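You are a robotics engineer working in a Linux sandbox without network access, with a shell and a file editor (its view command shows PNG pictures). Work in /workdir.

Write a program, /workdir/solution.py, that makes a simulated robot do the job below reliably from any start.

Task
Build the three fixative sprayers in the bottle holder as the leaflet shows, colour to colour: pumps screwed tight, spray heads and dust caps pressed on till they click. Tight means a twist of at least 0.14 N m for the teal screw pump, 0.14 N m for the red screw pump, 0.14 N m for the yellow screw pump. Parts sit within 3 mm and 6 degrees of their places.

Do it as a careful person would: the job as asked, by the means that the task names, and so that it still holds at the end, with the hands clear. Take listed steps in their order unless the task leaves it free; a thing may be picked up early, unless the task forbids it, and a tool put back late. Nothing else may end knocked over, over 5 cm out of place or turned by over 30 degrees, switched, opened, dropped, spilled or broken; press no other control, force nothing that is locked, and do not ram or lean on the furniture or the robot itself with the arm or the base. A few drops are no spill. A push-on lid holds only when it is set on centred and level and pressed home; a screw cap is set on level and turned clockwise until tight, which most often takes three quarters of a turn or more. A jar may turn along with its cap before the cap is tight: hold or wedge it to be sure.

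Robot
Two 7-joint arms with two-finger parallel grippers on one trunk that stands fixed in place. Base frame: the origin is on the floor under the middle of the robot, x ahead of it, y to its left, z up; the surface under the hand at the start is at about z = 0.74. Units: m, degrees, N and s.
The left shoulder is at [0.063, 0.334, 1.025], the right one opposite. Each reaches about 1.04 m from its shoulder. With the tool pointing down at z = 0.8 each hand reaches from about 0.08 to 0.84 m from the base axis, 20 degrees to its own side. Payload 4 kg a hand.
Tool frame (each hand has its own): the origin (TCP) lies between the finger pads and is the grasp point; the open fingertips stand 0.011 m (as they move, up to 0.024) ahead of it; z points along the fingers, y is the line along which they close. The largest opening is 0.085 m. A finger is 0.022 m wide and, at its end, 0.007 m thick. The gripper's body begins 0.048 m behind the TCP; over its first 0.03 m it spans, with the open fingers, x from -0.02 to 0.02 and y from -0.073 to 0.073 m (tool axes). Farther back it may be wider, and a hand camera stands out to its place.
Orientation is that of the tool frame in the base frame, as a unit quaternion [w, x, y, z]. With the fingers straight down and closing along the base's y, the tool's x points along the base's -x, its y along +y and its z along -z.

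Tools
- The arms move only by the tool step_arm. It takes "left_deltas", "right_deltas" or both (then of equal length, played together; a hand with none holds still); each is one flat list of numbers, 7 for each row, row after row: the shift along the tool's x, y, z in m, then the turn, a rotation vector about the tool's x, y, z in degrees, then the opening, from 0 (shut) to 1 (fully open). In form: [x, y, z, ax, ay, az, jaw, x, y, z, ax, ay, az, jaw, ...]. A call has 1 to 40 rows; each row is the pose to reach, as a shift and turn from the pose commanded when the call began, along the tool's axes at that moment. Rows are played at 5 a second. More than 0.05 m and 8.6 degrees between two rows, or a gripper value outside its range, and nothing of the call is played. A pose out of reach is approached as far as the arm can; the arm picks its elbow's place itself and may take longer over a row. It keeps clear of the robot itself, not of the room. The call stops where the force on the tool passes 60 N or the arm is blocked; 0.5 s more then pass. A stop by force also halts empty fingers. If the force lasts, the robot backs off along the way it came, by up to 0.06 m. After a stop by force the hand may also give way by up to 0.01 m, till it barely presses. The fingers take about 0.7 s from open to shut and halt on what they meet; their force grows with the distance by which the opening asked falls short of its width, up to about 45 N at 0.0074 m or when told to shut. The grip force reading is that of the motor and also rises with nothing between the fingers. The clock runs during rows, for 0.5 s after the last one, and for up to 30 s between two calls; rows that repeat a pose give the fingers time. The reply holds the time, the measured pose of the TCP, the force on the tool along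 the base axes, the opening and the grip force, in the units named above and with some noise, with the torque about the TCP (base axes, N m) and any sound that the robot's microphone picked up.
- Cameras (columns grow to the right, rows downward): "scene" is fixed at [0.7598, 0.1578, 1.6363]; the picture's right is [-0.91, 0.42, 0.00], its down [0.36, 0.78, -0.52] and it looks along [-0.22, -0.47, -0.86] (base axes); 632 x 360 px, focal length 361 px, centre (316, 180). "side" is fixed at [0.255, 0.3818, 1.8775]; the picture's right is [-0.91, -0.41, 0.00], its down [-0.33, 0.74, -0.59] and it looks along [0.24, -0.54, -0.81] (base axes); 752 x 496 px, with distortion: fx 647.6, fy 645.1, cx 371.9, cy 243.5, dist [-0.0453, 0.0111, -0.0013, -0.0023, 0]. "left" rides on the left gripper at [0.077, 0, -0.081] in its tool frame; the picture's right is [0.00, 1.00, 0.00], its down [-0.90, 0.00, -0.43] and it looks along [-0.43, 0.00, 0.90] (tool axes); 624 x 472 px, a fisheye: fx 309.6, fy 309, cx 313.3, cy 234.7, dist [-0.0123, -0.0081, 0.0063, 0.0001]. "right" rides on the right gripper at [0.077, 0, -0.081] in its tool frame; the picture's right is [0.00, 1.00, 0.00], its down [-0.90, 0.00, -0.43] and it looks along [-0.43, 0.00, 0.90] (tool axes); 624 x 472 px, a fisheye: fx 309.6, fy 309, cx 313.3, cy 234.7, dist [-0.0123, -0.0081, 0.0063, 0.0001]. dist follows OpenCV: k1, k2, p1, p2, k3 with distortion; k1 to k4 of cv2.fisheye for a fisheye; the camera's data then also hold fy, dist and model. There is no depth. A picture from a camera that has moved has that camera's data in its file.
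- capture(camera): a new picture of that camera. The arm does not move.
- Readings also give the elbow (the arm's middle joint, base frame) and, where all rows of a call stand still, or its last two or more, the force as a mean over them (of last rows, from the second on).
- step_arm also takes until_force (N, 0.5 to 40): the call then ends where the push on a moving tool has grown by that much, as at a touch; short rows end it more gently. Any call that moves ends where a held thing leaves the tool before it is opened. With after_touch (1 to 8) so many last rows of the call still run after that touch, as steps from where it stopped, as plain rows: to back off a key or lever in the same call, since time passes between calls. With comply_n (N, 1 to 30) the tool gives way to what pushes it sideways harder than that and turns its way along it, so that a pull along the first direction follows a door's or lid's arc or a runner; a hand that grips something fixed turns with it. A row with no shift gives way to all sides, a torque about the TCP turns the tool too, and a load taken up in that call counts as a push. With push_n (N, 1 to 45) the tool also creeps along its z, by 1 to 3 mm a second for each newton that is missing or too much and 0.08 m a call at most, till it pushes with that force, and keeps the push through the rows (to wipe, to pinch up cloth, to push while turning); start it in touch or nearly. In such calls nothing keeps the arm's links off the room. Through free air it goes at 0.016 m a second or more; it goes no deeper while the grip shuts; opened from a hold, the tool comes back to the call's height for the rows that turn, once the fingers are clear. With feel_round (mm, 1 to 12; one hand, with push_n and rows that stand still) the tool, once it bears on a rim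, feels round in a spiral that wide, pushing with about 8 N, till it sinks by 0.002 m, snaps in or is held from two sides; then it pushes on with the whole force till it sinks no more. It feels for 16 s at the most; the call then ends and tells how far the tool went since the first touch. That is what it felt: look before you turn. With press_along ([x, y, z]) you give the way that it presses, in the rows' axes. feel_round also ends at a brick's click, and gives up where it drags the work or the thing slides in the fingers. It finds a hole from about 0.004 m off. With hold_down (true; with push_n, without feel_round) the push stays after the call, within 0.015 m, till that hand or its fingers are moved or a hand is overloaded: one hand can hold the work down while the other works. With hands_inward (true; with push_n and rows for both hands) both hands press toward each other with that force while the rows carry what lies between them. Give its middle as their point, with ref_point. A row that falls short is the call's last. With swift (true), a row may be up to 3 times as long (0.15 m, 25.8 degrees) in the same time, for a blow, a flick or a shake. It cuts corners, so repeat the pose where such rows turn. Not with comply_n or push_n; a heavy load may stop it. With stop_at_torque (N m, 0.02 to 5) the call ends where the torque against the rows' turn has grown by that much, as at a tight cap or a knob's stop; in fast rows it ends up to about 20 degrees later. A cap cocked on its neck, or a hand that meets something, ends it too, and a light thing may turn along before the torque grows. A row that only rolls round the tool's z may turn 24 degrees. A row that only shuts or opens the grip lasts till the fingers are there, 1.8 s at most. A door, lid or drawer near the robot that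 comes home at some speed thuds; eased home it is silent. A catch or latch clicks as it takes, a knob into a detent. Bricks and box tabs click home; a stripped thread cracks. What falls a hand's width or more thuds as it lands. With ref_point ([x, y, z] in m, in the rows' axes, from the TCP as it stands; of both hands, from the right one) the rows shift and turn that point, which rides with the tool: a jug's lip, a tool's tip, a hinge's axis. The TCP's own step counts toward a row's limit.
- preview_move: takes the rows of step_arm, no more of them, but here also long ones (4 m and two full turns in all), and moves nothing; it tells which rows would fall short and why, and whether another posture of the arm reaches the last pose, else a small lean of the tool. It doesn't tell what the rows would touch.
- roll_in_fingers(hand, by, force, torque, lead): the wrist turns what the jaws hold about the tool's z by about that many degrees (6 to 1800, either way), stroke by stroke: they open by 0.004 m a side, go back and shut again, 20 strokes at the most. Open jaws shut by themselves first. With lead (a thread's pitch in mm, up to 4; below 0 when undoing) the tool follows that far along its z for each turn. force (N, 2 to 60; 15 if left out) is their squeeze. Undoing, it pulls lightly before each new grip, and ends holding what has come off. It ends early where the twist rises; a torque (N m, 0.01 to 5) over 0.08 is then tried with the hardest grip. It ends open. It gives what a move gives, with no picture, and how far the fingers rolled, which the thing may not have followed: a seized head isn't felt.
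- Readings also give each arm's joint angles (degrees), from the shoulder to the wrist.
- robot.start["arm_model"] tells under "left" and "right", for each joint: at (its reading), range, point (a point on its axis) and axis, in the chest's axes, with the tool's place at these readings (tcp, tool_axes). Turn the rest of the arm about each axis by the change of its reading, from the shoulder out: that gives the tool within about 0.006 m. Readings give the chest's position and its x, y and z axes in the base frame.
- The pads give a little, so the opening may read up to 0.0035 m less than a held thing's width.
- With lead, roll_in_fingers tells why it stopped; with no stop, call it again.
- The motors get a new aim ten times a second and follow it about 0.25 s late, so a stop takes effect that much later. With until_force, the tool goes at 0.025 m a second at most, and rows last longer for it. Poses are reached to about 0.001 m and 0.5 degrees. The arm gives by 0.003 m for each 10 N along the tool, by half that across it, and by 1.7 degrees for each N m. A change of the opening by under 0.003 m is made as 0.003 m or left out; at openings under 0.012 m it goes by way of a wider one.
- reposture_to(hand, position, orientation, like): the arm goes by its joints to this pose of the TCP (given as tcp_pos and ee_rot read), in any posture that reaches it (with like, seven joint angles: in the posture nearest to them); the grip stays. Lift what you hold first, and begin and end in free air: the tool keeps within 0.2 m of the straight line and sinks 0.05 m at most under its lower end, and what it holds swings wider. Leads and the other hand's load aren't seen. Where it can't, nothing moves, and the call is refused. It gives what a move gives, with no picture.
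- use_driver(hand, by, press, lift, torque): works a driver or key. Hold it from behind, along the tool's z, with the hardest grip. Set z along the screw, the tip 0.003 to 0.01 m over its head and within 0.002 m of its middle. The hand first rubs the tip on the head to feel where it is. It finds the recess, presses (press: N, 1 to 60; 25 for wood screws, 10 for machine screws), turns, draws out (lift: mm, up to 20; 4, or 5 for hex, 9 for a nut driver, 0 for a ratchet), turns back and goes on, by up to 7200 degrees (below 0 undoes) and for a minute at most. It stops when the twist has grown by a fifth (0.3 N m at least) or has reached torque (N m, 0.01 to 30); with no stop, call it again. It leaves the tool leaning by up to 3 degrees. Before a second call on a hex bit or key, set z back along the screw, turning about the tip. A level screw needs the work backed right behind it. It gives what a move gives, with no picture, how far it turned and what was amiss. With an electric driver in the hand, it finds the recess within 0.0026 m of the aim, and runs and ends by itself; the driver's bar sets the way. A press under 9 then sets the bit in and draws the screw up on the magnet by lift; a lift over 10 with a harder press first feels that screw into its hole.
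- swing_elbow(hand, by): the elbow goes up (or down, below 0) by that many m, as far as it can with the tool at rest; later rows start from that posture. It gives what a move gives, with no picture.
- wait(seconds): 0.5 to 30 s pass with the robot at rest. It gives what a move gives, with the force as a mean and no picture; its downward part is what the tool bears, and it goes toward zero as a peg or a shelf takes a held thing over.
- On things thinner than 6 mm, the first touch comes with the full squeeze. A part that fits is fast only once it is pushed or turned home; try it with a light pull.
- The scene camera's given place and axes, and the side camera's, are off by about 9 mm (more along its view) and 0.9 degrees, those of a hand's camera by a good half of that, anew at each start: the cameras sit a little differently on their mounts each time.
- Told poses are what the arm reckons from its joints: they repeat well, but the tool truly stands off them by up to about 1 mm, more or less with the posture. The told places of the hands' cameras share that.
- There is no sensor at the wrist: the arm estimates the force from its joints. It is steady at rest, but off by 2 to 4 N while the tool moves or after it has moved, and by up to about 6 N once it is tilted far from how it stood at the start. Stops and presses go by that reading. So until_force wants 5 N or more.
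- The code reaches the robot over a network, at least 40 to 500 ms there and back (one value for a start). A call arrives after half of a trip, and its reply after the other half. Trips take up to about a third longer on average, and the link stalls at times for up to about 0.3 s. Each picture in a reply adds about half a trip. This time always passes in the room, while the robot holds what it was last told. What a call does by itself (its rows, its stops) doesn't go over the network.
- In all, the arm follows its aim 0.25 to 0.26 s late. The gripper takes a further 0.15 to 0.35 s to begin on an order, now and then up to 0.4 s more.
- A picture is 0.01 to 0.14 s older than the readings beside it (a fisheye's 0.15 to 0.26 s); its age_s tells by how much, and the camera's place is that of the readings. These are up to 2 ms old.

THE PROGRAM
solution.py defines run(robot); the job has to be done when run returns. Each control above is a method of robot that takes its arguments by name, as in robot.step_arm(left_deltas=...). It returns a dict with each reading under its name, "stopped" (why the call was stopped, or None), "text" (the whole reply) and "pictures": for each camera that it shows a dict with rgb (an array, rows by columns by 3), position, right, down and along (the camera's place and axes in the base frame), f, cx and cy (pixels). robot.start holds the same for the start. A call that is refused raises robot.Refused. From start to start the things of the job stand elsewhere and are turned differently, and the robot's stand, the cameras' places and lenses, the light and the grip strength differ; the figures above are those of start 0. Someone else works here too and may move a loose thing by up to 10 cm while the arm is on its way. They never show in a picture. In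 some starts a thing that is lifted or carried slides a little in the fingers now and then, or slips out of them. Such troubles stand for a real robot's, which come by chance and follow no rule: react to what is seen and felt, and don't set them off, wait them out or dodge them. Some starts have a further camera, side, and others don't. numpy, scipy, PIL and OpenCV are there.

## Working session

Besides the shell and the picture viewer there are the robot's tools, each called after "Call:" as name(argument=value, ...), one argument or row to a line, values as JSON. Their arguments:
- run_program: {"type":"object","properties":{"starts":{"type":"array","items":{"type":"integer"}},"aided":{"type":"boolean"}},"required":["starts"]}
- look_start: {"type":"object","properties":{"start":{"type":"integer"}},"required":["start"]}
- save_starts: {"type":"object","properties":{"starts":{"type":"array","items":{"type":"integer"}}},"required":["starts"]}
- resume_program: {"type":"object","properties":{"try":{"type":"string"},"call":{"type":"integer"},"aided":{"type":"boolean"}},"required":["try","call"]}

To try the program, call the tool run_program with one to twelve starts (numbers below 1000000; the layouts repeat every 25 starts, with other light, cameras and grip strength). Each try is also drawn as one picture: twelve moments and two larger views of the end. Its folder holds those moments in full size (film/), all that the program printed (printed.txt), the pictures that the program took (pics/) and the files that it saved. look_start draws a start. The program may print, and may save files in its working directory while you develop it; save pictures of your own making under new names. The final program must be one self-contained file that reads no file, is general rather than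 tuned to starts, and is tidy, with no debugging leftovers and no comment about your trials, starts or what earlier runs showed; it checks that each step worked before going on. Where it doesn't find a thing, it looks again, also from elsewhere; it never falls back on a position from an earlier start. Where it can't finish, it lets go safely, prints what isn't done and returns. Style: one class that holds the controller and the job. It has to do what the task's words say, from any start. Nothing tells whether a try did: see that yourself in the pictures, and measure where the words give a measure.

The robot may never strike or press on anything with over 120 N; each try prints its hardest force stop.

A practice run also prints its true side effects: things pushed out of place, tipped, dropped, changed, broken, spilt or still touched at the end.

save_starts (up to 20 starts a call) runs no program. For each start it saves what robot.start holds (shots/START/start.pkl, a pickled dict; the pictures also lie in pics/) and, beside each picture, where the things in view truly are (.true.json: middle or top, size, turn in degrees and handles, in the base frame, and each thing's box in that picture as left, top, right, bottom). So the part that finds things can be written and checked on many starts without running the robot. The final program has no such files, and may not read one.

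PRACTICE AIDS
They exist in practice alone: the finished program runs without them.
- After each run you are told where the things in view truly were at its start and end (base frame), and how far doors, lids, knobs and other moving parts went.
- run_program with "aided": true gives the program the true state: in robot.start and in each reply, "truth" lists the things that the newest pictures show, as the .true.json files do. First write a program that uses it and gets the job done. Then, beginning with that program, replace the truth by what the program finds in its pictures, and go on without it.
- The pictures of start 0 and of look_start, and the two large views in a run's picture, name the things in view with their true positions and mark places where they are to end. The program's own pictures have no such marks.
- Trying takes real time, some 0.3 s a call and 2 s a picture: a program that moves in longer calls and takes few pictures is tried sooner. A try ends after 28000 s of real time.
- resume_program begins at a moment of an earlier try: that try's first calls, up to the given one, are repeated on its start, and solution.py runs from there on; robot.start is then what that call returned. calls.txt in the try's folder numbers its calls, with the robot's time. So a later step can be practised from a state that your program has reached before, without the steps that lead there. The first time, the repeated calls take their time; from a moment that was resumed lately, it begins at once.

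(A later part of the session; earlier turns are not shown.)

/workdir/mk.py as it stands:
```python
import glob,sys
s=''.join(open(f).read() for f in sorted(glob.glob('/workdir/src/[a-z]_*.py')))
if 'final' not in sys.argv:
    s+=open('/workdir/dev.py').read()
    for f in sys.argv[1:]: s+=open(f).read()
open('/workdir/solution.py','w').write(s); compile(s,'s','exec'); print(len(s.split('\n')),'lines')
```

Call:
run_program(
  starts=[300,302,303,305,307,313,314,318,320,322,323,324],
)

```text
start 300: the program ran to its end; ended at 1163 s after 553 calls; force stops 0; side effects: none; picture: runs/031_start300/film.png
truly, at the start (base frame, m): small teal bottle middle [0.733, -0.167, 0.796], turned 60.0 degrees; small red bottle middle [0.72, -0.058, 0.796], turned 0.0 degrees; small yellow bottle middle [0.551, -0.26, 0.796], turned -91.0 degrees; teal screw pump middle [0.585, -0.201, 0.753], turned -3.0 degrees; teal spray head middle [0.598, 0.07, 0.748], turned -73.0 degrees; teal dust cap middle [0.578, -0.132, 0.754], turned -114.0 degrees; red screw pump middle [0.661, -0.477, 0.753], turned -100.0 degrees; red spray head middle [0.369, -0.151, 0.748], turned 92.0 degrees; red dust cap middle [0.504, -0.542, 0.754], turned 178.0 degrees; yellow screw pump middle [0.555, -0.684, 0.753], turned 41.0 degrees; yellow spray head middle [0.73, -0.221, 0.748], turned -149.0 degrees; yellow dust cap middle [0.453, -0.301, 0.754], turned -2.0 degrees; pump stand middle [0.682, -0.564, 0.786], turned 2.0 degrees; red hand rest stick middle [0.684, 0.121, 0.758], turned 0.0 degrees; dust trough middle [0.684, 0.178, 0.763], turned 0.0 degrees
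truly, at the end (base frame, m): small teal bottle middle [0.649, -0.205, 0.804], turned 68.0 degrees; small red bottle middle [0.649, -0.29, 0.804], turned -97.0 degrees; small yellow bottle middle [0.649, -0.374, 0.804], turned -96.0 degrees; teal screw pump middle [0.649, -0.205, 0.823], turned 172.0 degrees; teal spray head middle [0.649, -0.205, 0.88], turned -133.0 degrees; teal dust cap middle [0.649, -0.205, 0.878], turned -98.0 degrees; red screw pump middle [0.649, -0.29, 0.823], turned 33.0 degrees; red spray head middle [0.649, -0.29, 0.88], turned 126.0 degrees; red dust cap middle [0.649, -0.29, 0.878], turned -162.0 degrees; yellow screw pump middle [0.649, -0.374, 0.823], turned -33.0 degrees; yellow spray head middle [0.649, -0.374, 0.88], turned -179.0 degrees; yellow dust cap middle [0.649, -0.374, 0.878], turned -10.0 degrees; pump stand middle [0.682, -0.564, 0.786], turned 2.0 degrees; ledge rail middle [0.684, 0.295, 0.766], turned 0.0 degrees; easel base middle [0.66, 0.5, 0.755], turned -90.0 degrees; top rail middle [0.684, 0.238, 0.759], turned 0.0 degrees
The teal pump is tight at 0.37 N m.
The red pump is tight at 0.42 N m.
The yellow pump is tight at 0.58 N m.
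All three sprayers are built.

start 302: the program ran to its end; ended at 1523 s after 653 calls; force stops 0; side effects: none; picture: runs/031_start302/film.png
truly, at the start (base frame, m): small teal bottle middle [0.5, -0.103, 0.796], turned 76.0 degrees; small red bottle middle [0.586, 0.039, 0.796], turned 88.0 degrees; small yellow bottle middle [0.606, -0.051, 0.796], turned 0.0 degrees; teal screw pump middle [0.716, -0.441, 0.753], turned 59.0 degrees; teal spray head middle [0.698, -0.187, 0.748], turned 89.0 degrees; teal dust cap middle [0.522, -0.637, 0.754], turned -15.0 degrees; red screw pump middle [0.568, -0.633, 0.753], turned 132.0 degrees; red spray head middle [0.669, -0.061, 0.748], turned 113.0 degrees; red dust cap middle [0.673, -0.257, 0.754], turned -13.0 degrees; yellow screw pump middle [0.663, -0.373, 0.753], turned -23.0 degrees; yellow spray head middle [0.721, -0.238, 0.748], turned -31.0 degrees; yellow dust cap middle [0.496, -0.179, 0.754], turned -75.0 degrees; pump stand middle [0.572, -0.579, 0.786], turned -16.0 degrees; red hand rest stick middle [0.634, 0.121, 0.758], turned 0.0 degrees; dust trough middle [0.634, 0.178, 0.763], turned 0.0 degrees; grey batten rest middle [0.635, 0.21, 0.749], turned -90.0 degrees
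truly, at the end (base frame, m): small teal bottle middle [0.599, -0.205, 0.804], turned 132.0 degrees; small red bottle middle [0.599, -0.289, 0.804], turned -8.0 degrees; small yellow bottle middle [0.599, -0.374, 0.804], turned -78.0 degrees; teal screw pump middle [0.599, -0.205, 0.823], turned -121.0 degrees; teal spray head middle [0.599, -0.205, 0.88], turned -90.0 degrees; teal dust cap middle [0.599, -0.205, 0.878], turned 93.0 degrees; red screw pump middle [0.599, -0.289, 0.823], turned -165.0 degrees; red spray head middle [0.599, -0.289, 0.88], turned 90.0 degrees; red dust cap middle [0.599, -0.289, 0.878], turned -20.0 degrees; yellow screw pump middle [0.599, -0.374, 0.823], turned -159.0 degrees; yellow spray head middle [0.599, -0.374, 0.88], turned -31.0 degrees; yellow dust cap middle [0.599, -0.374, 0.878], turned -97.0 degrees; pump stand middle [0.572, -0.579, 0.786], turned -16.0 degrees; ledge rail middle [0.634, 0.295, 0.766], turned 0.0 degrees; easel base middle [0.61, 0.5, 0.755], turned -90.0 degrees; top rail middle [0.634, 0.238, 0.759], turned 0.0 degrees
The teal bottle slipped out of the fingers.
The teal bottle slipped out of the fingers.
The teal pump is tight at 0.28 N m.
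The red pump is tight at 0.40 N m.
The yellow pump is tight at 0.41 N m.
All three sprayers are built.

start 303: the program ran to its end; ended at 1266 s after 521 calls; force stops 0; side effects: none; picture: runs/031_start303/film.png
truly, at the start (base frame, m): small teal bottle middle [0.497, -0.216, 0.796], turned -31.0 degrees; small red bottle middle [0.404, -0.231, 0.796], turned 88.0 degrees; small yellow bottle middle [0.556, -0.006, 0.796], turned -4.0 degrees; teal screw pump middle [0.777, -0.588, 0.753], turned 71.0 degrees; teal spray head middle [0.7, -0.351, 0.748], turned -87.0 degrees; teal dust cap middle [0.69, -0.4, 0.754], turned -120.0 degrees; red screw pump middle [0.521, -0.582, 0.753], turned -8.0 degrees; red spray head middle [0.408, -0.074, 0.748], turned -164.0 degrees; red dust cap middle [0.704, -0.268, 0.754], turned 35.0 degrees; yellow screw pump middle [0.567, -0.69, 0.753], turned 95.0 degrees; yellow spray head middle [0.436, -0.302, 0.748], turned 3.0 degrees; yellow dust cap middle [0.695, -0.497, 0.754], turned 19.0 degrees; pump stand middle [0.63, -0.608, 0.786], turned 0.0 degrees; red hand rest stick middle [0.634, 0.071, 0.758], turned 0.0 degrees; dust trough middle [0.634, 0.128, 0.763], turned 0.0 degrees; grey batten rest middle [0.635, 0.16, 0.749], turned -90.0 degrees
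truly, at the end (base frame, m): small teal bottle middle [0.599, -0.255, 0.804], turned -20.0 degrees; small red bottle middle [0.6, -0.34, 0.804], turned 103.0 degrees; small yellow bottle middle [0.6, -0.425, 0.804], turned -141.0 degrees; teal screw pump middle [0.599, -0.255, 0.823], turned 158.0 degrees; teal spray head middle [0.599, -0.255, 0.88], turned -117.0 degrees; teal dust cap middle [0.599, -0.255, 0.878], turned -96.0 degrees; red screw pump middle [0.6, -0.34, 0.823], turned -12.0 degrees; red spray head middle [0.6, -0.34, 0.88], turned 158.0 degrees; red dust cap middle [0.6, -0.34, 0.878], turned 28.0 degrees; yellow screw pump middle [0.6, -0.425, 0.823], turned 163.0 degrees; yellow spray head middle [0.6, -0.425, 0.88], turned -16.0 degrees; yellow dust cap middle [0.6, -0.425, 0.878], turned 19.0 degrees; easel base middle [0.61, 0.45, 0.755], turned -90.0 degrees; ledge rail middle [0.634, 0.245, 0.766], turned 0.0 degrees; pump stand middle [0.63, -0.608, 0.786], turned 0.0 degrees; top rail middle [0.634, 0.188, 0.759], turned 0.0 degrees
The teal pump is tight at 0.32 N m.
The red pump is tight at 0.43 N m.
The yellow pump is tight at 0.49 N m.
All three sprayers are built.

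start 305: the program ran to its end; ended at 1182 s after 573 calls; force stops 0; side effects: none; picture: runs/031_start305/film.png
truly, at the start (base frame, m): small teal bottle middle [0.478, -0.013, 0.796], turned 173.0 degrees; small red bottle middle [0.722, -0.101, 0.796], turned -159.0 degrees; small yellow bottle middle [0.46, -0.201, 0.796], turned 19.0 degrees; teal screw pump middle [0.695, -0.375, 0.753], turned -68.0 degrees; teal spray head middle [0.631, 0.017, 0.748], turned 174.0 degrees; teal dust cap middle [0.651, -0.645, 0.754], turned -60.0 degrees; red screw pump middle [0.477, -0.306, 0.753], turned 11.0 degrees; red spray head middle [0.663, -0.163, 0.748], turned -63.0 degrees; red dust cap middle [0.711, -0.233, 0.754], turned -129.0 degrees; yellow screw pump middle [0.702, -0.438, 0.753], turned -129.0 degrees; yellow spray head middle [0.587, 0.051, 0.748], turned -117.0 degrees; yellow dust cap middle [0.741, -0.298, 0.754], turned 175.0 degrees; red hand rest stick middle [0.634, 0.121, 0.758], turned 0.0 degrees; pump stand middle [0.63, -0.558, 0.786], turned 0.0 degrees; dust trough middle [0.634, 0.178, 0.763], turned 0.0 degrees; grey batten rest middle [0.634, 0.21, 0.749], turned -90.0 degrees
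truly, at the end (base frame, m): small teal bottle middle [0.599, -0.205, 0.804], turned 179.0 degrees; small red bottle middle [0.599, -0.29, 0.804], turned -144.0 degrees; small yellow bottle middle [0.6, -0.375, 0.804], turned -10.0 degrees; teal screw pump middle [0.599, -0.205, 0.823], turned 178.0 degrees; teal spray head middle [0.599, -0.205, 0.88], turned 171.0 degrees; teal dust cap middle [0.599, -0.205, 0.878], turned 3.0 degrees; red screw pump middle [0.599, -0.29, 0.823], turned -67.0 degrees; red spray head middle [0.599, -0.29, 0.88], turned -69.0 degrees; red dust cap middle [0.599, -0.29, 0.878], turned -136.0 degrees; yellow screw pump middle [0.6, -0.375, 0.823], turned -103.0 degrees; yellow spray head middle [0.6, -0.375, 0.881], turned -154.0 degrees; yellow dust cap middle [0.6, -0.375, 0.878], turned 145.0 degrees; pump stand middle [0.63, -0.558, 0.786], turned 0.0 degrees; ledge rail middle [0.634, 0.295, 0.766], turned 0.0 degrees; easel base middle [0.609, 0.5, 0.755], turned -90.0 degrees; top rail middle [0.634, 0.238, 0.759], turned 0.0 degrees
The teal pump is tight at 0.54 N m.
The red pump is tight at 0.34 N m.
The yellow pump slipped out of the fingers.
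The yellow pump is tight at 0.27 N m.
All three sprayers are built.

start 307: the program ran to its end; ended at 1140 s after 546 calls; force stops 0; side effects: none; picture: runs/031_start307/film.png
truly, at the start (base frame, m): small teal bottle middle [0.434, -0.199, 0.796], turned 42.0 degrees; small red bottle middle [0.534, -0.119, 0.796], turned -3.0 degrees; small yellow bottle middle [0.678, -0.027, 0.796], turned -129.0 degrees; teal screw pump middle [0.638, -0.461, 0.753], turned 55.0 degrees; teal spray head middle [0.564, -0.389, 0.748], turned -115.0 degrees; teal dust cap middle [0.573, -0.479, 0.754], turned 24.0 degrees; red screw pump middle [0.558, -0.651, 0.753], turned 139.0 degrees; red spray head middle [0.572, -0.181, 0.748], turned -100.0 degrees; red dust cap middle [0.716, -0.372, 0.754], turned 1.0 degrees; yellow screw pump middle [0.804, -0.401, 0.753], turned 8.0 degrees; yellow spray head middle [0.513, -0.3, 0.748], turned 157.0 degrees; yellow dust cap middle [0.776, -0.251, 0.754], turned 156.0 degrees; pump stand middle [0.656, -0.586, 0.786], turned 0.0 degrees; red hand rest stick middle [0.684, 0.121, 0.758], turned 0.0 degrees
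truly, at the end (base frame, m): small teal bottle middle [0.649, -0.205, 0.804], turned 43.0 degrees; small red bottle middle [0.649, -0.29, 0.804], turned -83.0 degrees; small yellow bottle middle [0.649, -0.374, 0.804], turned -55.0 degrees; teal screw pump middle [0.649, -0.205, 0.823], turned 173.0 degrees; teal spray head middle [0.649, -0.205, 0.88], turned -68.0 degrees; teal dust cap middle [0.649, -0.205, 0.878], turned 54.0 degrees; red screw pump middle [0.649, -0.29, 0.823], turned 92.0 degrees; red spray head middle [0.649, -0.29, 0.88], turned -122.0 degrees; red dust cap middle [0.649, -0.29, 0.878], turned 69.0 degrees; yellow screw pump middle [0.649, -0.374, 0.823], turned -32.0 degrees; yellow spray head middle [0.649, -0.374, 0.88], turned 157.0 degrees; yellow dust cap middle [0.649, -0.374, 0.878], turned 149.0 degrees; pump stand middle [0.656, -0.586, 0.786], turned 0.0 degrees; ledge rail middle [0.684, 0.295, 0.766], turned 0.0 degrees; easel base middle [0.659, 0.5, 0.755], turned -90.0 degrees; top rail middle [0.684, 0.238, 0.759], turned 0.0 degrees
The teal pump is tight at 0.32 N m.
The red pump is tight at 0.36 N m.
The yellow pump is tight at 0.26 N m.
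All three sprayers are built.

start 313: the program ran to its end; ended at 1729 s after 704 calls; force stops 0; side effects: none; picture: runs/031_start313/film.png
truly, at the start (base frame, m): small teal bottle middle [0.521, -0.179, 0.796], turned -158.0 degrees; small red bottle middle [0.545, -0.249, 0.796], turned -39.0 degrees; small yellow bottle middle [0.498, -0.321, 0.796], turned -77.0 degrees; teal screw pump middle [0.788, -0.556, 0.753], turned -58.0 degrees; teal spray head middle [0.545, -0.019, 0.748], turned -126.0 degrees; teal dust cap middle [0.746, -0.247, 0.754], turned -178.0 degrees; red screw pump middle [0.544, -0.587, 0.753], turned -166.0 degrees; red spray head middle [0.734, -0.114, 0.748], turned 42.0 degrees; red dust cap middle [0.572, -0.332, 0.754], turned -159.0 degrees; yellow screw pump middle [0.529, -0.468, 0.753], turned -113.0 degrees; yellow spray head middle [0.685, -0.035, 0.748], turned 53.0 degrees; yellow dust cap middle [0.778, -0.294, 0.754], turned -27.0 degrees; red hand rest stick middle [0.684, 0.071, 0.758], turned 0.0 degrees; dust trough middle [0.684, 0.128, 0.763], turned 0.0 degrees; grey batten rest middle [0.685, 0.16, 0.749], turned -90.0 degrees; top rail middle [0.684, 0.188, 0.759], turned 0.0 degrees
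truly, at the end (base frame, m): small teal bottle middle [0.649, -0.254, 0.804], turned -124.0 degrees; small red bottle middle [0.649, -0.34, 0.804], turned -96.0 degrees; small yellow bottle middle [0.65, -0.425, 0.804], turned 24.0 degrees; teal screw pump middle [0.649, -0.254, 0.823], turned 168.0 degrees; teal spray head middle [0.649, -0.254, 0.88], turned -157.0 degrees; teal dust cap middle [0.649, -0.254, 0.878], turned -147.0 degrees; red screw pump middle [0.649, -0.34, 0.823], turned -107.0 degrees; red spray head middle [0.649, -0.34, 0.88], turned 24.0 degrees; red dust cap middle [0.649, -0.34, 0.878], turned 140.0 degrees; yellow screw pump middle [0.65, -0.425, 0.823], turned 18.0 degrees; yellow spray head middle [0.665, 0.053, 0.75], turned -24.0 degrees; yellow dust cap middle [0.778, -0.294, 0.754], turned -27.0 degrees; easel base middle [0.66, 0.45, 0.755], turned -90.0 degrees; ledge rail middle [0.684, 0.245, 0.766], turned 0.0 degrees; pump stand middle [0.68, -0.608, 0.786], turned 0.0 degrees
The teal pump did not go in and is set down for a new grip.
The teal pump is tight at 0.33 N m.
The red pump is tight at 0.47 N m.
The yellow pump is tight at 0.29 N m.
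The yellow head slipped out of the fingers.
The yellow head is not seen in its place.
Not done: yellow head, yellow cap

start 314: the program ran to its end; ended at 1206 s after 565 calls; force stops 0; side effects: none; picture: runs/031_start314/film.png
truly, at the start (base frame, m): small teal bottle middle [0.836, -0.12, 0.796], turned 170.0 degrees; small red bottle middle [0.597, -0.077, 0.796], turned -127.0 degrees; small yellow bottle middle [0.497, -0.286, 0.796], turned 143.0 degrees; teal screw pump middle [0.516, -0.418, 0.753], turned -33.0 degrees; teal spray head middle [0.502, -0.094, 0.748], turned 113.0 degrees; teal dust cap middle [0.691, -0.477, 0.754], turned 136.0 degrees; red screw pump middle [0.663, -0.221, 0.753], turned -14.0 degrees; red spray head middle [0.519, -0.175, 0.748], turned -172.0 degrees; red dust cap middle [0.502, -0.513, 0.754], turned -30.0 degrees; yellow screw pump middle [0.468, -0.394, 0.753], turned 111.0 degrees; yellow spray head middle [0.734, -0.182, 0.748], turned 49.0 degrees; yellow dust cap middle [0.703, -0.355, 0.754], turned -123.0 degrees; pump stand middle [0.63, -0.558, 0.786], turned 0.0 degrees; red hand rest stick middle [0.634, 0.121, 0.758], turned 0.0 degrees; dust trough middle [0.634, 0.178, 0.763], turned 0.0 degrees; sprayer leaflet middle [0.87, -0.385, 0.873], turned -89.0 degrees
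truly, at the end (base frame, m): small teal bottle middle [0.599, -0.205, 0.804], turned -142.0 degrees; small red bottle middle [0.6, -0.289, 0.804], turned -114.0 degrees; small yellow bottle middle [0.599, -0.374, 0.804], turned 110.0 degrees; teal screw pump middle [0.599, -0.205, 0.823], turned 68.0 degrees; teal spray head middle [0.599, -0.205, 0.88], turned 90.0 degrees; teal dust cap middle [0.599, -0.205, 0.878], turned -143.0 degrees; red screw pump middle [0.6, -0.289, 0.823], turned -91.0 degrees; red spray head middle [0.6, -0.289, 0.88], turned 166.0 degrees; red dust cap middle [0.6, -0.289, 0.878], turned -68.0 degrees; yellow screw pump middle [0.599, -0.374, 0.823], turned -110.0 degrees; yellow spray head middle [0.599, -0.374, 0.88], turned 37.0 degrees; yellow dust cap middle [0.599, -0.374, 0.878], turned -123.0 degrees; ledge rail middle [0.634, 0.295, 0.766], turned 0.0 degrees; pump stand middle [0.63, -0.558, 0.786], turned 0.0 degrees; easel base middle [0.61, 0.5, 0.755], turned -90.0 degrees; top rail middle [0.634, 0.238, 0.759], turned 0.0 degrees
The teal pump is tight at 0.42 N m.
The red pump is tight at 0.31 N m.
The yellow pump is tight at 0.37 N m.
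All three sprayers are built.

start 318: the program ran to its end; ended at 1214 s after 558 calls; force stops 0; side effects: none; picture: runs/031_start318/film.png
truly, at the start (base frame, m): small teal bottle middle [0.707, -0.28, 0.796], turned -141.0 degrees; small red bottle middle [0.546, -0.116, 0.796], turned 28.0 degrees; small yellow bottle middle [0.567, -0.026, 0.796], turned -58.0 degrees; teal screw pump middle [0.719, -0.41, 0.753], turned 143.0 degrees; teal spray head middle [0.708, -0.193, 0.748], turned -36.0 degrees; teal dust cap middle [0.774, -0.633, 0.754], turned 80.0 degrees; red screw pump middle [0.542, -0.632, 0.753], turned 109.0 degrees; red spray head middle [0.663, -0.428, 0.748], turned -23.0 degrees; red dust cap middle [0.482, -0.287, 0.754], turned 122.0 degrees; yellow screw pump middle [0.464, -0.607, 0.753], turned -160.0 degrees; yellow spray head middle [0.649, -0.067, 0.748], turned -21.0 degrees; yellow dust cap middle [0.5, -0.43, 0.754], turned -65.0 degrees; pump stand middle [0.607, -0.56, 0.786], turned -1.0 degrees; red hand rest stick middle [0.634, 0.071, 0.758], turned 0.0 degrees; dust trough middle [0.634, 0.128, 0.763], turned 0.0 degrees
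truly, at the end (base frame, m): small teal bottle middle [0.599, -0.255, 0.804], turned -168.0 degrees; small red bottle middle [0.599, -0.339, 0.804], turned -84.0 degrees; small yellow bottle middle [0.599, -0.424, 0.804], turned -29.0 degrees; teal screw pump middle [0.599, -0.255, 0.823], turned 123.0 degrees; teal spray head middle [0.599, -0.255, 0.88], turned -45.0 degrees; teal dust cap middle [0.599, -0.255, 0.878], turned 118.0 degrees; red screw pump middle [0.599, -0.339, 0.823], turned -126.0 degrees; red spray head middle [0.599, -0.339, 0.88], turned -83.0 degrees; red dust cap middle [0.599, -0.339, 0.878], turned 130.0 degrees; yellow screw pump middle [0.599, -0.424, 0.823], turned -35.0 degrees; yellow spray head middle [0.599, -0.424, 0.881], turned -59.0 degrees; yellow dust cap middle [0.599, -0.424, 0.878], turned -50.0 degrees; pump stand middle [0.607, -0.56, 0.786], turned -1.0 degrees; easel base middle [0.609, 0.45, 0.755], turned -90.0 degrees; ledge rail middle [0.634, 0.245, 0.766], turned 0.0 degrees; top rail middle [0.634, 0.188, 0.759], turned 0.0 degrees
The teal pump is tight at 0.37 N m.
The red pump is tight at 0.37 N m.
The yellow pump is tight at 0.22 N m.
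All three sprayers are built.

start 320: the program ran to its end; ended at 1191 s after 610 calls; force stops 0; side effects: none; picture: runs/031_start320/film.png
truly, at the start (base frame, m): small teal bottle middle [0.743, -0.248, 0.796], turned -154.0 degrees; small red bottle middle [0.726, -0.151, 0.796], turned -77.0 degrees; small yellow bottle middle [0.466, -0.071, 0.796], turned 112.0 degrees; teal screw pump middle [0.76, -0.339, 0.753], turned 86.0 degrees; teal spray head middle [0.651, -0.001, 0.748], turned 62.0 degrees; teal dust cap middle [0.688, -0.438, 0.754], turned -6.0 degrees; red screw pump middle [0.553, -0.239, 0.753], turned 103.0 degrees; red spray head middle [0.637, -0.061, 0.748], turned 155.0 degrees; red dust cap middle [0.557, -0.372, 0.754], turned -52.0 degrees; yellow screw pump middle [0.758, -0.457, 0.753], turned 2.0 degrees; yellow spray head middle [0.852, -0.064, 0.748], turned 130.0 degrees; yellow dust cap middle [0.448, -0.311, 0.754], turned -68.0 degrees; easel base middle [0.659, 0.5, 0.755], turned -90.0 degrees; pump stand middle [0.68, -0.535, 0.786], turned -6.0 degrees; ledge rail middle [0.684, 0.295, 0.766], turned 0.0 degrees; top rail middle [0.684, 0.238, 0.759], turned 0.0 degrees
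truly, at the end (base frame, m): small teal bottle middle [0.65, -0.204, 0.804], turned -138.0 degrees; small red bottle middle [0.649, -0.289, 0.804], turned 9.0 degrees; small yellow bottle middle [0.65, -0.376, 0.804], turned -39.0 degrees; teal screw pump middle [0.65, -0.204, 0.823], turned 166.0 degrees; teal spray head middle [0.65, -0.204, 0.88], turned 39.0 degrees; teal dust cap middle [0.65, -0.204, 0.878], turned 121.0 degrees; red screw pump middle [0.649, -0.289, 0.823], turned -88.0 degrees; red spray head middle [0.649, -0.289, 0.88], turned 126.0 degrees; red dust cap middle [0.649, -0.289, 0.878], turned -15.0 degrees; yellow screw pump middle [0.65, -0.376, 0.823], turned 135.0 degrees; yellow spray head middle [0.65, -0.376, 0.88], turned 32.0 degrees; yellow dust cap middle [0.65, -0.376, 0.878], turned -128.0 degrees; pump stand middle [0.68, -0.535, 0.786], turned -6.0 degrees; ledge rail middle [0.684, 0.295, 0.766], turned 0.0 degrees; easel base middle [0.659, 0.5, 0.755], turned -90.0 degrees; top rail middle [0.684, 0.238, 0.759], turned 0.0 degrees
The teal pump is tight at 0.25 N m.
The red pump is tight at 0.35 N m.
The yellow pump is tight at 0.39 N m.
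All three sprayers are built.

start 322: the program ran to its end; ended at 1237 s after 593 calls; force stops 0; side effects: none; picture: runs/031_start322/film.png
truly, at the start (base frame, m): small teal bottle middle [0.726, -0.173, 0.796], turned -41.0 degrees; small red bottle middle [0.813, -0.218, 0.796], turned 59.0 degrees; small yellow bottle middle [0.731, -0.051, 0.796], turned 117.0 degrees; teal screw pump middle [0.639, -0.552, 0.753], turned 78.0 degrees; teal spray head middle [0.576, -0.159, 0.748], turned 120.0 degrees; teal dust cap middle [0.61, -0.244, 0.754], turned 144.0 degrees; red screw pump middle [0.552, -0.295, 0.753], turned 80.0 degrees; red spray head middle [0.507, -0.087, 0.748], turned 149.0 degrees; red dust cap middle [0.622, -0.668, 0.754], turned 88.0 degrees; yellow screw pump middle [0.815, -0.328, 0.753], turned -9.0 degrees; yellow spray head middle [0.777, -0.398, 0.748], turned 89.0 degrees; yellow dust cap middle [0.644, -0.413, 0.754], turned 32.0 degrees; red hand rest stick middle [0.734, 0.071, 0.758], turned 0.0 degrees
truly, at the end (base frame, m): small teal bottle middle [0.699, -0.255, 0.804], turned -40.0 degrees; small red bottle middle [0.7, -0.341, 0.804], turned 154.0 degrees; small yellow bottle middle [0.699, -0.425, 0.804], turned 115.0 degrees; teal screw pump middle [0.699, -0.255, 0.823], turned -175.0 degrees; teal spray head middle [0.699, -0.255, 0.88], turned 106.0 degrees; teal dust cap middle [0.699, -0.255, 0.878], turned 113.0 degrees; red screw pump middle [0.7, -0.341, 0.823], turned -1.0 degrees; red spray head middle [0.7, -0.341, 0.88], turned 120.0 degrees; red dust cap middle [0.7, -0.341, 0.878], turned 148.0 degrees; yellow screw pump middle [0.699, -0.425, 0.823], turned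 -98.0 degrees; yellow spray head middle [0.699, -0.425, 0.88], turned 96.0 degrees; yellow dust cap middle [0.699, -0.425, 0.878], turned 1.0 degrees; pump stand middle [0.727, -0.549, 0.786], turned 24.0 degrees
The teal pump is tight at 0.29 N m.
The red pump did not go in and is set down for a new grip.
The red pump is tight at 0.29 N m.
The yellow pump is tight at 0.31 N m.
All three sprayers are built.

start 323: the program ran to its end; ended at 1214 s after 632 calls; force stops 0; side effects: none; picture: runs/031_start323/film.png
truly, at the start (base frame, m): small teal bottle middle [0.427, -0.297, 0.796], turned -41.0 degrees; small red bottle middle [0.63, -0.105, 0.796], turned -5.0 degrees; small yellow bottle middle [0.421, -0.205, 0.796], turned 155.0 degrees; teal screw pump middle [0.524, -0.354, 0.753], turned 170.0 degrees; teal spray head middle [0.519, 0.026, 0.748], turned 108.0 degrees; teal dust cap middle [0.394, -0.411, 0.754], turned -84.0 degrees; red screw pump middle [0.675, -0.683, 0.753], turned 166.0 degrees; red spray head middle [0.549, -0.414, 0.748], turned 88.0 degrees; red dust cap middle [0.525, -0.25, 0.754], turned -73.0 degrees; yellow screw pump middle [0.615, -0.617, 0.753], turned 74.0 degrees; yellow spray head middle [0.705, -0.272, 0.748], turned -107.0 degrees; yellow dust cap middle [0.517, -0.482, 0.754], turned 68.0 degrees; red hand rest stick middle [0.634, 0.121, 0.758], turned 0.0 degrees; dust trough middle [0.634, 0.178, 0.763], turned 0.0 degrees; pump stand middle [0.745, -0.618, 0.786], turned -20.0 degrees; grey batten rest middle [0.635, 0.21, 0.749], turned -90.0 degrees
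truly, at the end (base frame, m): small teal bottle middle [0.599, -0.205, 0.804], turned -81.0 degrees; small red bottle middle [0.599, -0.291, 0.804], turned 13.0 degrees; small yellow bottle middle [0.6, -0.376, 0.804], turned 8.0 degrees; teal screw pump middle [0.599, -0.205, 0.823], turned 162.0 degrees; teal spray head middle [0.599, -0.206, 0.88], turned 83.0 degrees; teal dust cap middle [0.599, -0.205, 0.878], turned -85.0 degrees; red screw pump middle [0.599, -0.291, 0.823], turned 163.0 degrees; red spray head middle [0.599, -0.291, 0.88], turned 68.0 degrees; red dust cap middle [0.599, -0.291, 0.878], turned -73.0 degrees; yellow screw pump middle [0.6, -0.376, 0.823], turned 157.0 degrees; yellow spray head middle [0.6, -0.376, 0.88], turned -114.0 degrees; yellow dust cap middle [0.6, -0.376, 0.878], turned 146.0 degrees; ledge rail middle [0.634, 0.295, 0.766], turned 0.0 degrees; easel base middle [0.61, 0.5, 0.755], turned -90.0 degrees; top rail middle [0.634, 0.238, 0.759], turned 0.0 degrees; grey batten rest middle [0.634, 0.21, 0.749], turned -90.0 degrees
The yellow bottle slipped out of the fingers.
The teal pump is tight at 0.32 N m.
The red pump is tight at 0.37 N m.
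The yellow pump is tight at 0.50 N m.
The yellow cap slipped out of the fingers.
All three sprayers are built.

start 324: the program ran to its end; ended at 1202 s after 573 calls; force stops 0; side effects: none; picture: runs/031_start324/film.png
truly, at the start (base frame, m): small teal bottle middle [0.731, -0.184, 0.796], turned -52.0 degrees; small red bottle middle [0.573, -0.007, 0.796], turned 56.0 degrees; small yellow bottle middle [0.475, -0.323, 0.796], turned 170.0 degrees; teal screw pump middle [0.792, -0.299, 0.776], turned -29.0 degrees; teal spray head middle [0.775, 0.039, 0.748], turned -3.0 degrees; teal dust cap middle [0.441, -0.436, 0.754], turned 152.0 degrees; red screw pump middle [0.743, -0.469, 0.753], turned -179.0 degrees; red spray head middle [0.539, -0.129, 0.748], turned 13.0 degrees; red dust cap middle [0.713, -0.247, 0.754], turned -19.0 degrees; yellow screw pump middle [0.697, -0.237, 0.753], turned -13.0 degrees; yellow spray head middle [0.698, -0.315, 0.748], turned -89.0 degrees; yellow dust cap middle [0.534, -0.316, 0.754], turned -116.0 degrees; red hand rest stick middle [0.634, 0.121, 0.758], turned 0.0 degrees; dust trough middle [0.634, 0.178, 0.763], turned 0.0 degrees; grey batten rest middle [0.635, 0.21, 0.749], turned -90.0 degrees; top rail middle [0.634, 0.238, 0.759], turned 0.0 degrees
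truly, at the end (base frame, m): small teal bottle middle [0.599, -0.206, 0.804], turned 48.0 degrees; small red bottle middle [0.6, -0.291, 0.804], turned -68.0 degrees; small yellow bottle middle [0.599, -0.376, 0.804], turned -134.0 degrees; teal screw pump middle [0.599, -0.206, 0.823], turned 88.0 degrees; teal spray head middle [0.599, -0.206, 0.88], turned -18.0 degrees; teal dust cap middle [0.599, -0.206, 0.878], turned 151.0 degrees; red screw pump middle [0.6, -0.291, 0.823], turned 145.0 degrees; red spray head middle [0.599, -0.291, 0.88], turned 23.0 degrees; red dust cap middle [0.6, -0.291, 0.878], turned -27.0 degrees; yellow screw pump middle [0.599, -0.376, 0.823], turned 145.0 degrees; yellow spray head middle [0.599, -0.376, 0.88], turned -89.0 degrees; yellow dust cap middle [0.599, -0.376, 0.878], turned -107.0 degrees; ledge rail middle [0.634, 0.295, 0.766], turned 0.0 degrees; pump stand middle [0.63, -0.558, 0.786], turned 0.0 degrees; easel base middle [0.61, 0.5, 0.755], turned -90.0 degrees; top rail middle [0.634, 0.238, 0.759], turned 0.0 degrees
The teal pump is tight at 0.25 N m.
The red pump is tight at 0.31 N m.
The yellow pump is tight at 0.23 N m.
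All three sprayers are built.
```

```bash
cd /workdir && cmp solution.py runs/031_start313/solution.py && echo same; cp solution.py solution_final_v2.py; rm -rf src_v2; cp -r src src_v2; ls runs/031_start313 runs/031_start313/pics | head -20; ls runs/031_start313/pics | wc -l; grep capture runs/031_start313/calls.txt | awk '{printf "%s(%d) ",$1,$2}'; echo; ls runs/031_start313/pics | tail -8
```

```text
same
runs/031_start313:
calls.txt
film
film.png
pics
printed.txt
solution.py

runs/031_start313/pics:
000_left.json
000_left.png
000_right.json
000_right.png
000_scene.json
000_scene.png
000_side.json
000_side.png
004_right.json
004_right.png
006_right.json
292
3(8) 5(11) 7(15) 9(19) 11(23) 13(27) 15(32) 17(35) 19(39) 21(44) 23(49) 25(54) 27(58) 29(69) 36(84) 42(98) 44(105) 51(120) 57(135) 59(142) 66(157) 72(173) 74(179) 86(213) 89(224) 91(228) 94(238) 101(256) 122(299) 125(310) 127(314) 130(324) 137(341) 143(357) 211(517) 214(528) 226(560) 229(570) 231(574) 234(585) 242(605) 249(627) 312(767) 314(774) 321(792) 327(810) 397(968) 399(974) 406(989) 426(1020) 428(1027) 430(1033) 432(1038) 434(1043) 436(1046) 438(1056) 440(1061) 442(1066) 444(1072) 451(1086) 471(1118) 473(1124) 481(1143) 483(1148) 485(1153) 488(1165) 490(1169) 492(1174) 494(1179) 496(1183) 498(1189) 500(1194) 504(1208) 506(1213) 508(1217) 511(1232) 513(1237) 515(1242) 517(1248) 519(1254) 530(1281) 532(1286) 534(1291) 536(1294) 538(1305) 540(1310) 542(1315) 545(1330) 547(1336) 549(1340) 551(1348) 553(1353) 555(1357) 557(1363) 559(1371) 561(1376) 563(1381) 565(1389) 567(1393) 569(1398) 571(1402) 574(1415) 576(1421) 578(1425) 580(1437) 582(1442) 584(1448) 587(1459) 589(1464) 591(1469) 593(1472) 595(1480) 598(1491) 600(1495) 602(1498) 604(1502) 606(1506) 608(1510) 610(1514) 612(1518) 614(1522) 616(1526) 619(1539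) 621(1544) 623(1550) 625(1554) 627(1559) 629(1565) 631(1570) 635(1585) 637(1591) 639(1595) 641(1603) 643(1608) 650(1622) 671(1656) 674(1666) 676(1671) 678(1676) 680(1682) 687(1696) 703(1723) 
741_right.json
741_right.png
743_right.json
743_right.png
750_right.json
750_right.png
767_right.json
767_right.png
```

View /workdir/runs/031_start313/film.png

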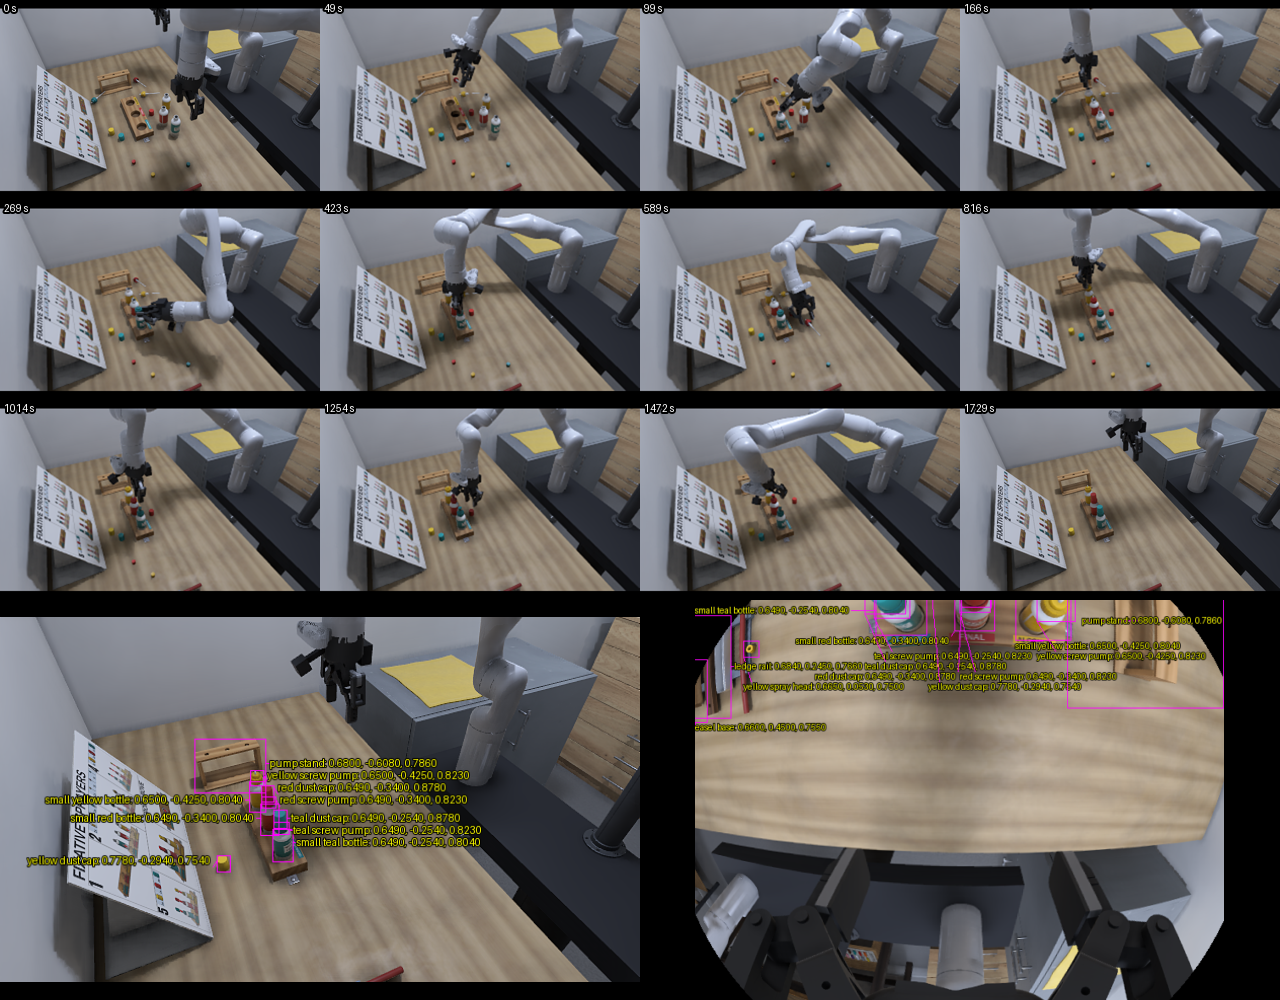

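```bash
cd /workdir && python3 mk.py
```

```text
1588 lines
```

Call:
run_program(
  starts=[313],
  aided=true,
)

```text
start 313: the program ran to its end; ended at 1367 s after 603 calls; force stops 0; side effects: none; picture: runs/032_start313/film.png
truly, at the start (base frame, m): small teal bottle middle [0.521, -0.179, 0.796], turned -158.0 degrees; small red bottle middle [0.545, -0.249, 0.796], turned -39.0 degrees; small yellow bottle middle [0.498, -0.321, 0.796], turned -77.0 degrees; teal screw pump middle [0.788, -0.556, 0.753], turned -58.0 degrees; teal spray head middle [0.545, -0.019, 0.748], turned -126.0 degrees; teal dust cap middle [0.746, -0.247, 0.754], turned -178.0 degrees; red screw pump middle [0.544, -0.587, 0.753], turned -166.0 degrees; red spray head middle [0.734, -0.114, 0.748], turned 42.0 degrees; red dust cap middle [0.572, -0.332, 0.754], turned -159.0 degrees; yellow screw pump middle [0.529, -0.468, 0.753], turned -113.0 degrees; yellow spray head middle [0.685, -0.035, 0.748], turned 53.0 degrees; yellow dust cap middle [0.778, -0.294, 0.754], turned -27.0 degrees; red hand rest stick middle [0.684, 0.071, 0.758], turned 0.0 degrees; dust trough middle [0.684, 0.128, 0.763], turned 0.0 degrees; grey batten rest middle [0.685, 0.16, 0.749], turned -90.0 degrees; top rail middle [0.684, 0.188, 0.759], turned 0.0 degrees
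truly, at the end (base frame, m): small teal bottle middle [0.649, -0.255, 0.804], turned 6.0 degrees; small red bottle middle [0.649, -0.34, 0.804], turned -169.0 degrees; small yellow bottle middle [0.649, -0.425, 0.804], turned -97.0 degrees; teal screw pump middle [0.649, -0.255, 0.823], turned -35.0 degrees; teal spray head middle [0.649, -0.255, 0.88], turned -156.0 degrees; teal dust cap middle [0.649, -0.255, 0.878], turned -147.0 degrees; red screw pump middle [0.649, -0.34, 0.823], turned -180.0 degrees; red spray head middle [0.649, -0.34, 0.88], turned 25.0 degrees; red dust cap middle [0.649, -0.34, 0.878], turned 171.0 degrees; yellow screw pump middle [0.649, -0.425, 0.823], turned -98.0 degrees; yellow spray head middle [0.649, -0.425, 0.88], turned 8.0 degrees; yellow dust cap middle [0.649, -0.425, 0.878], turned -41.0 degrees; easel base middle [0.66, 0.45, 0.755], turned -90.0 degrees; ledge rail middle [0.684, 0.245, 0.766], turned 0.0 degrees; pump stand middle [0.68, -0.608, 0.786], turned 0.0 degrees
The teal bottle slipped out of the fingers.
The teal pump is tight at 0.51 N m.
The red pump is tight at 0.36 N m.
The yellow pump is tight at 0.28 N m.
All three sprayers are built.
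calls 603 pics 70 clock 1367.2 real 1221 done 12
```

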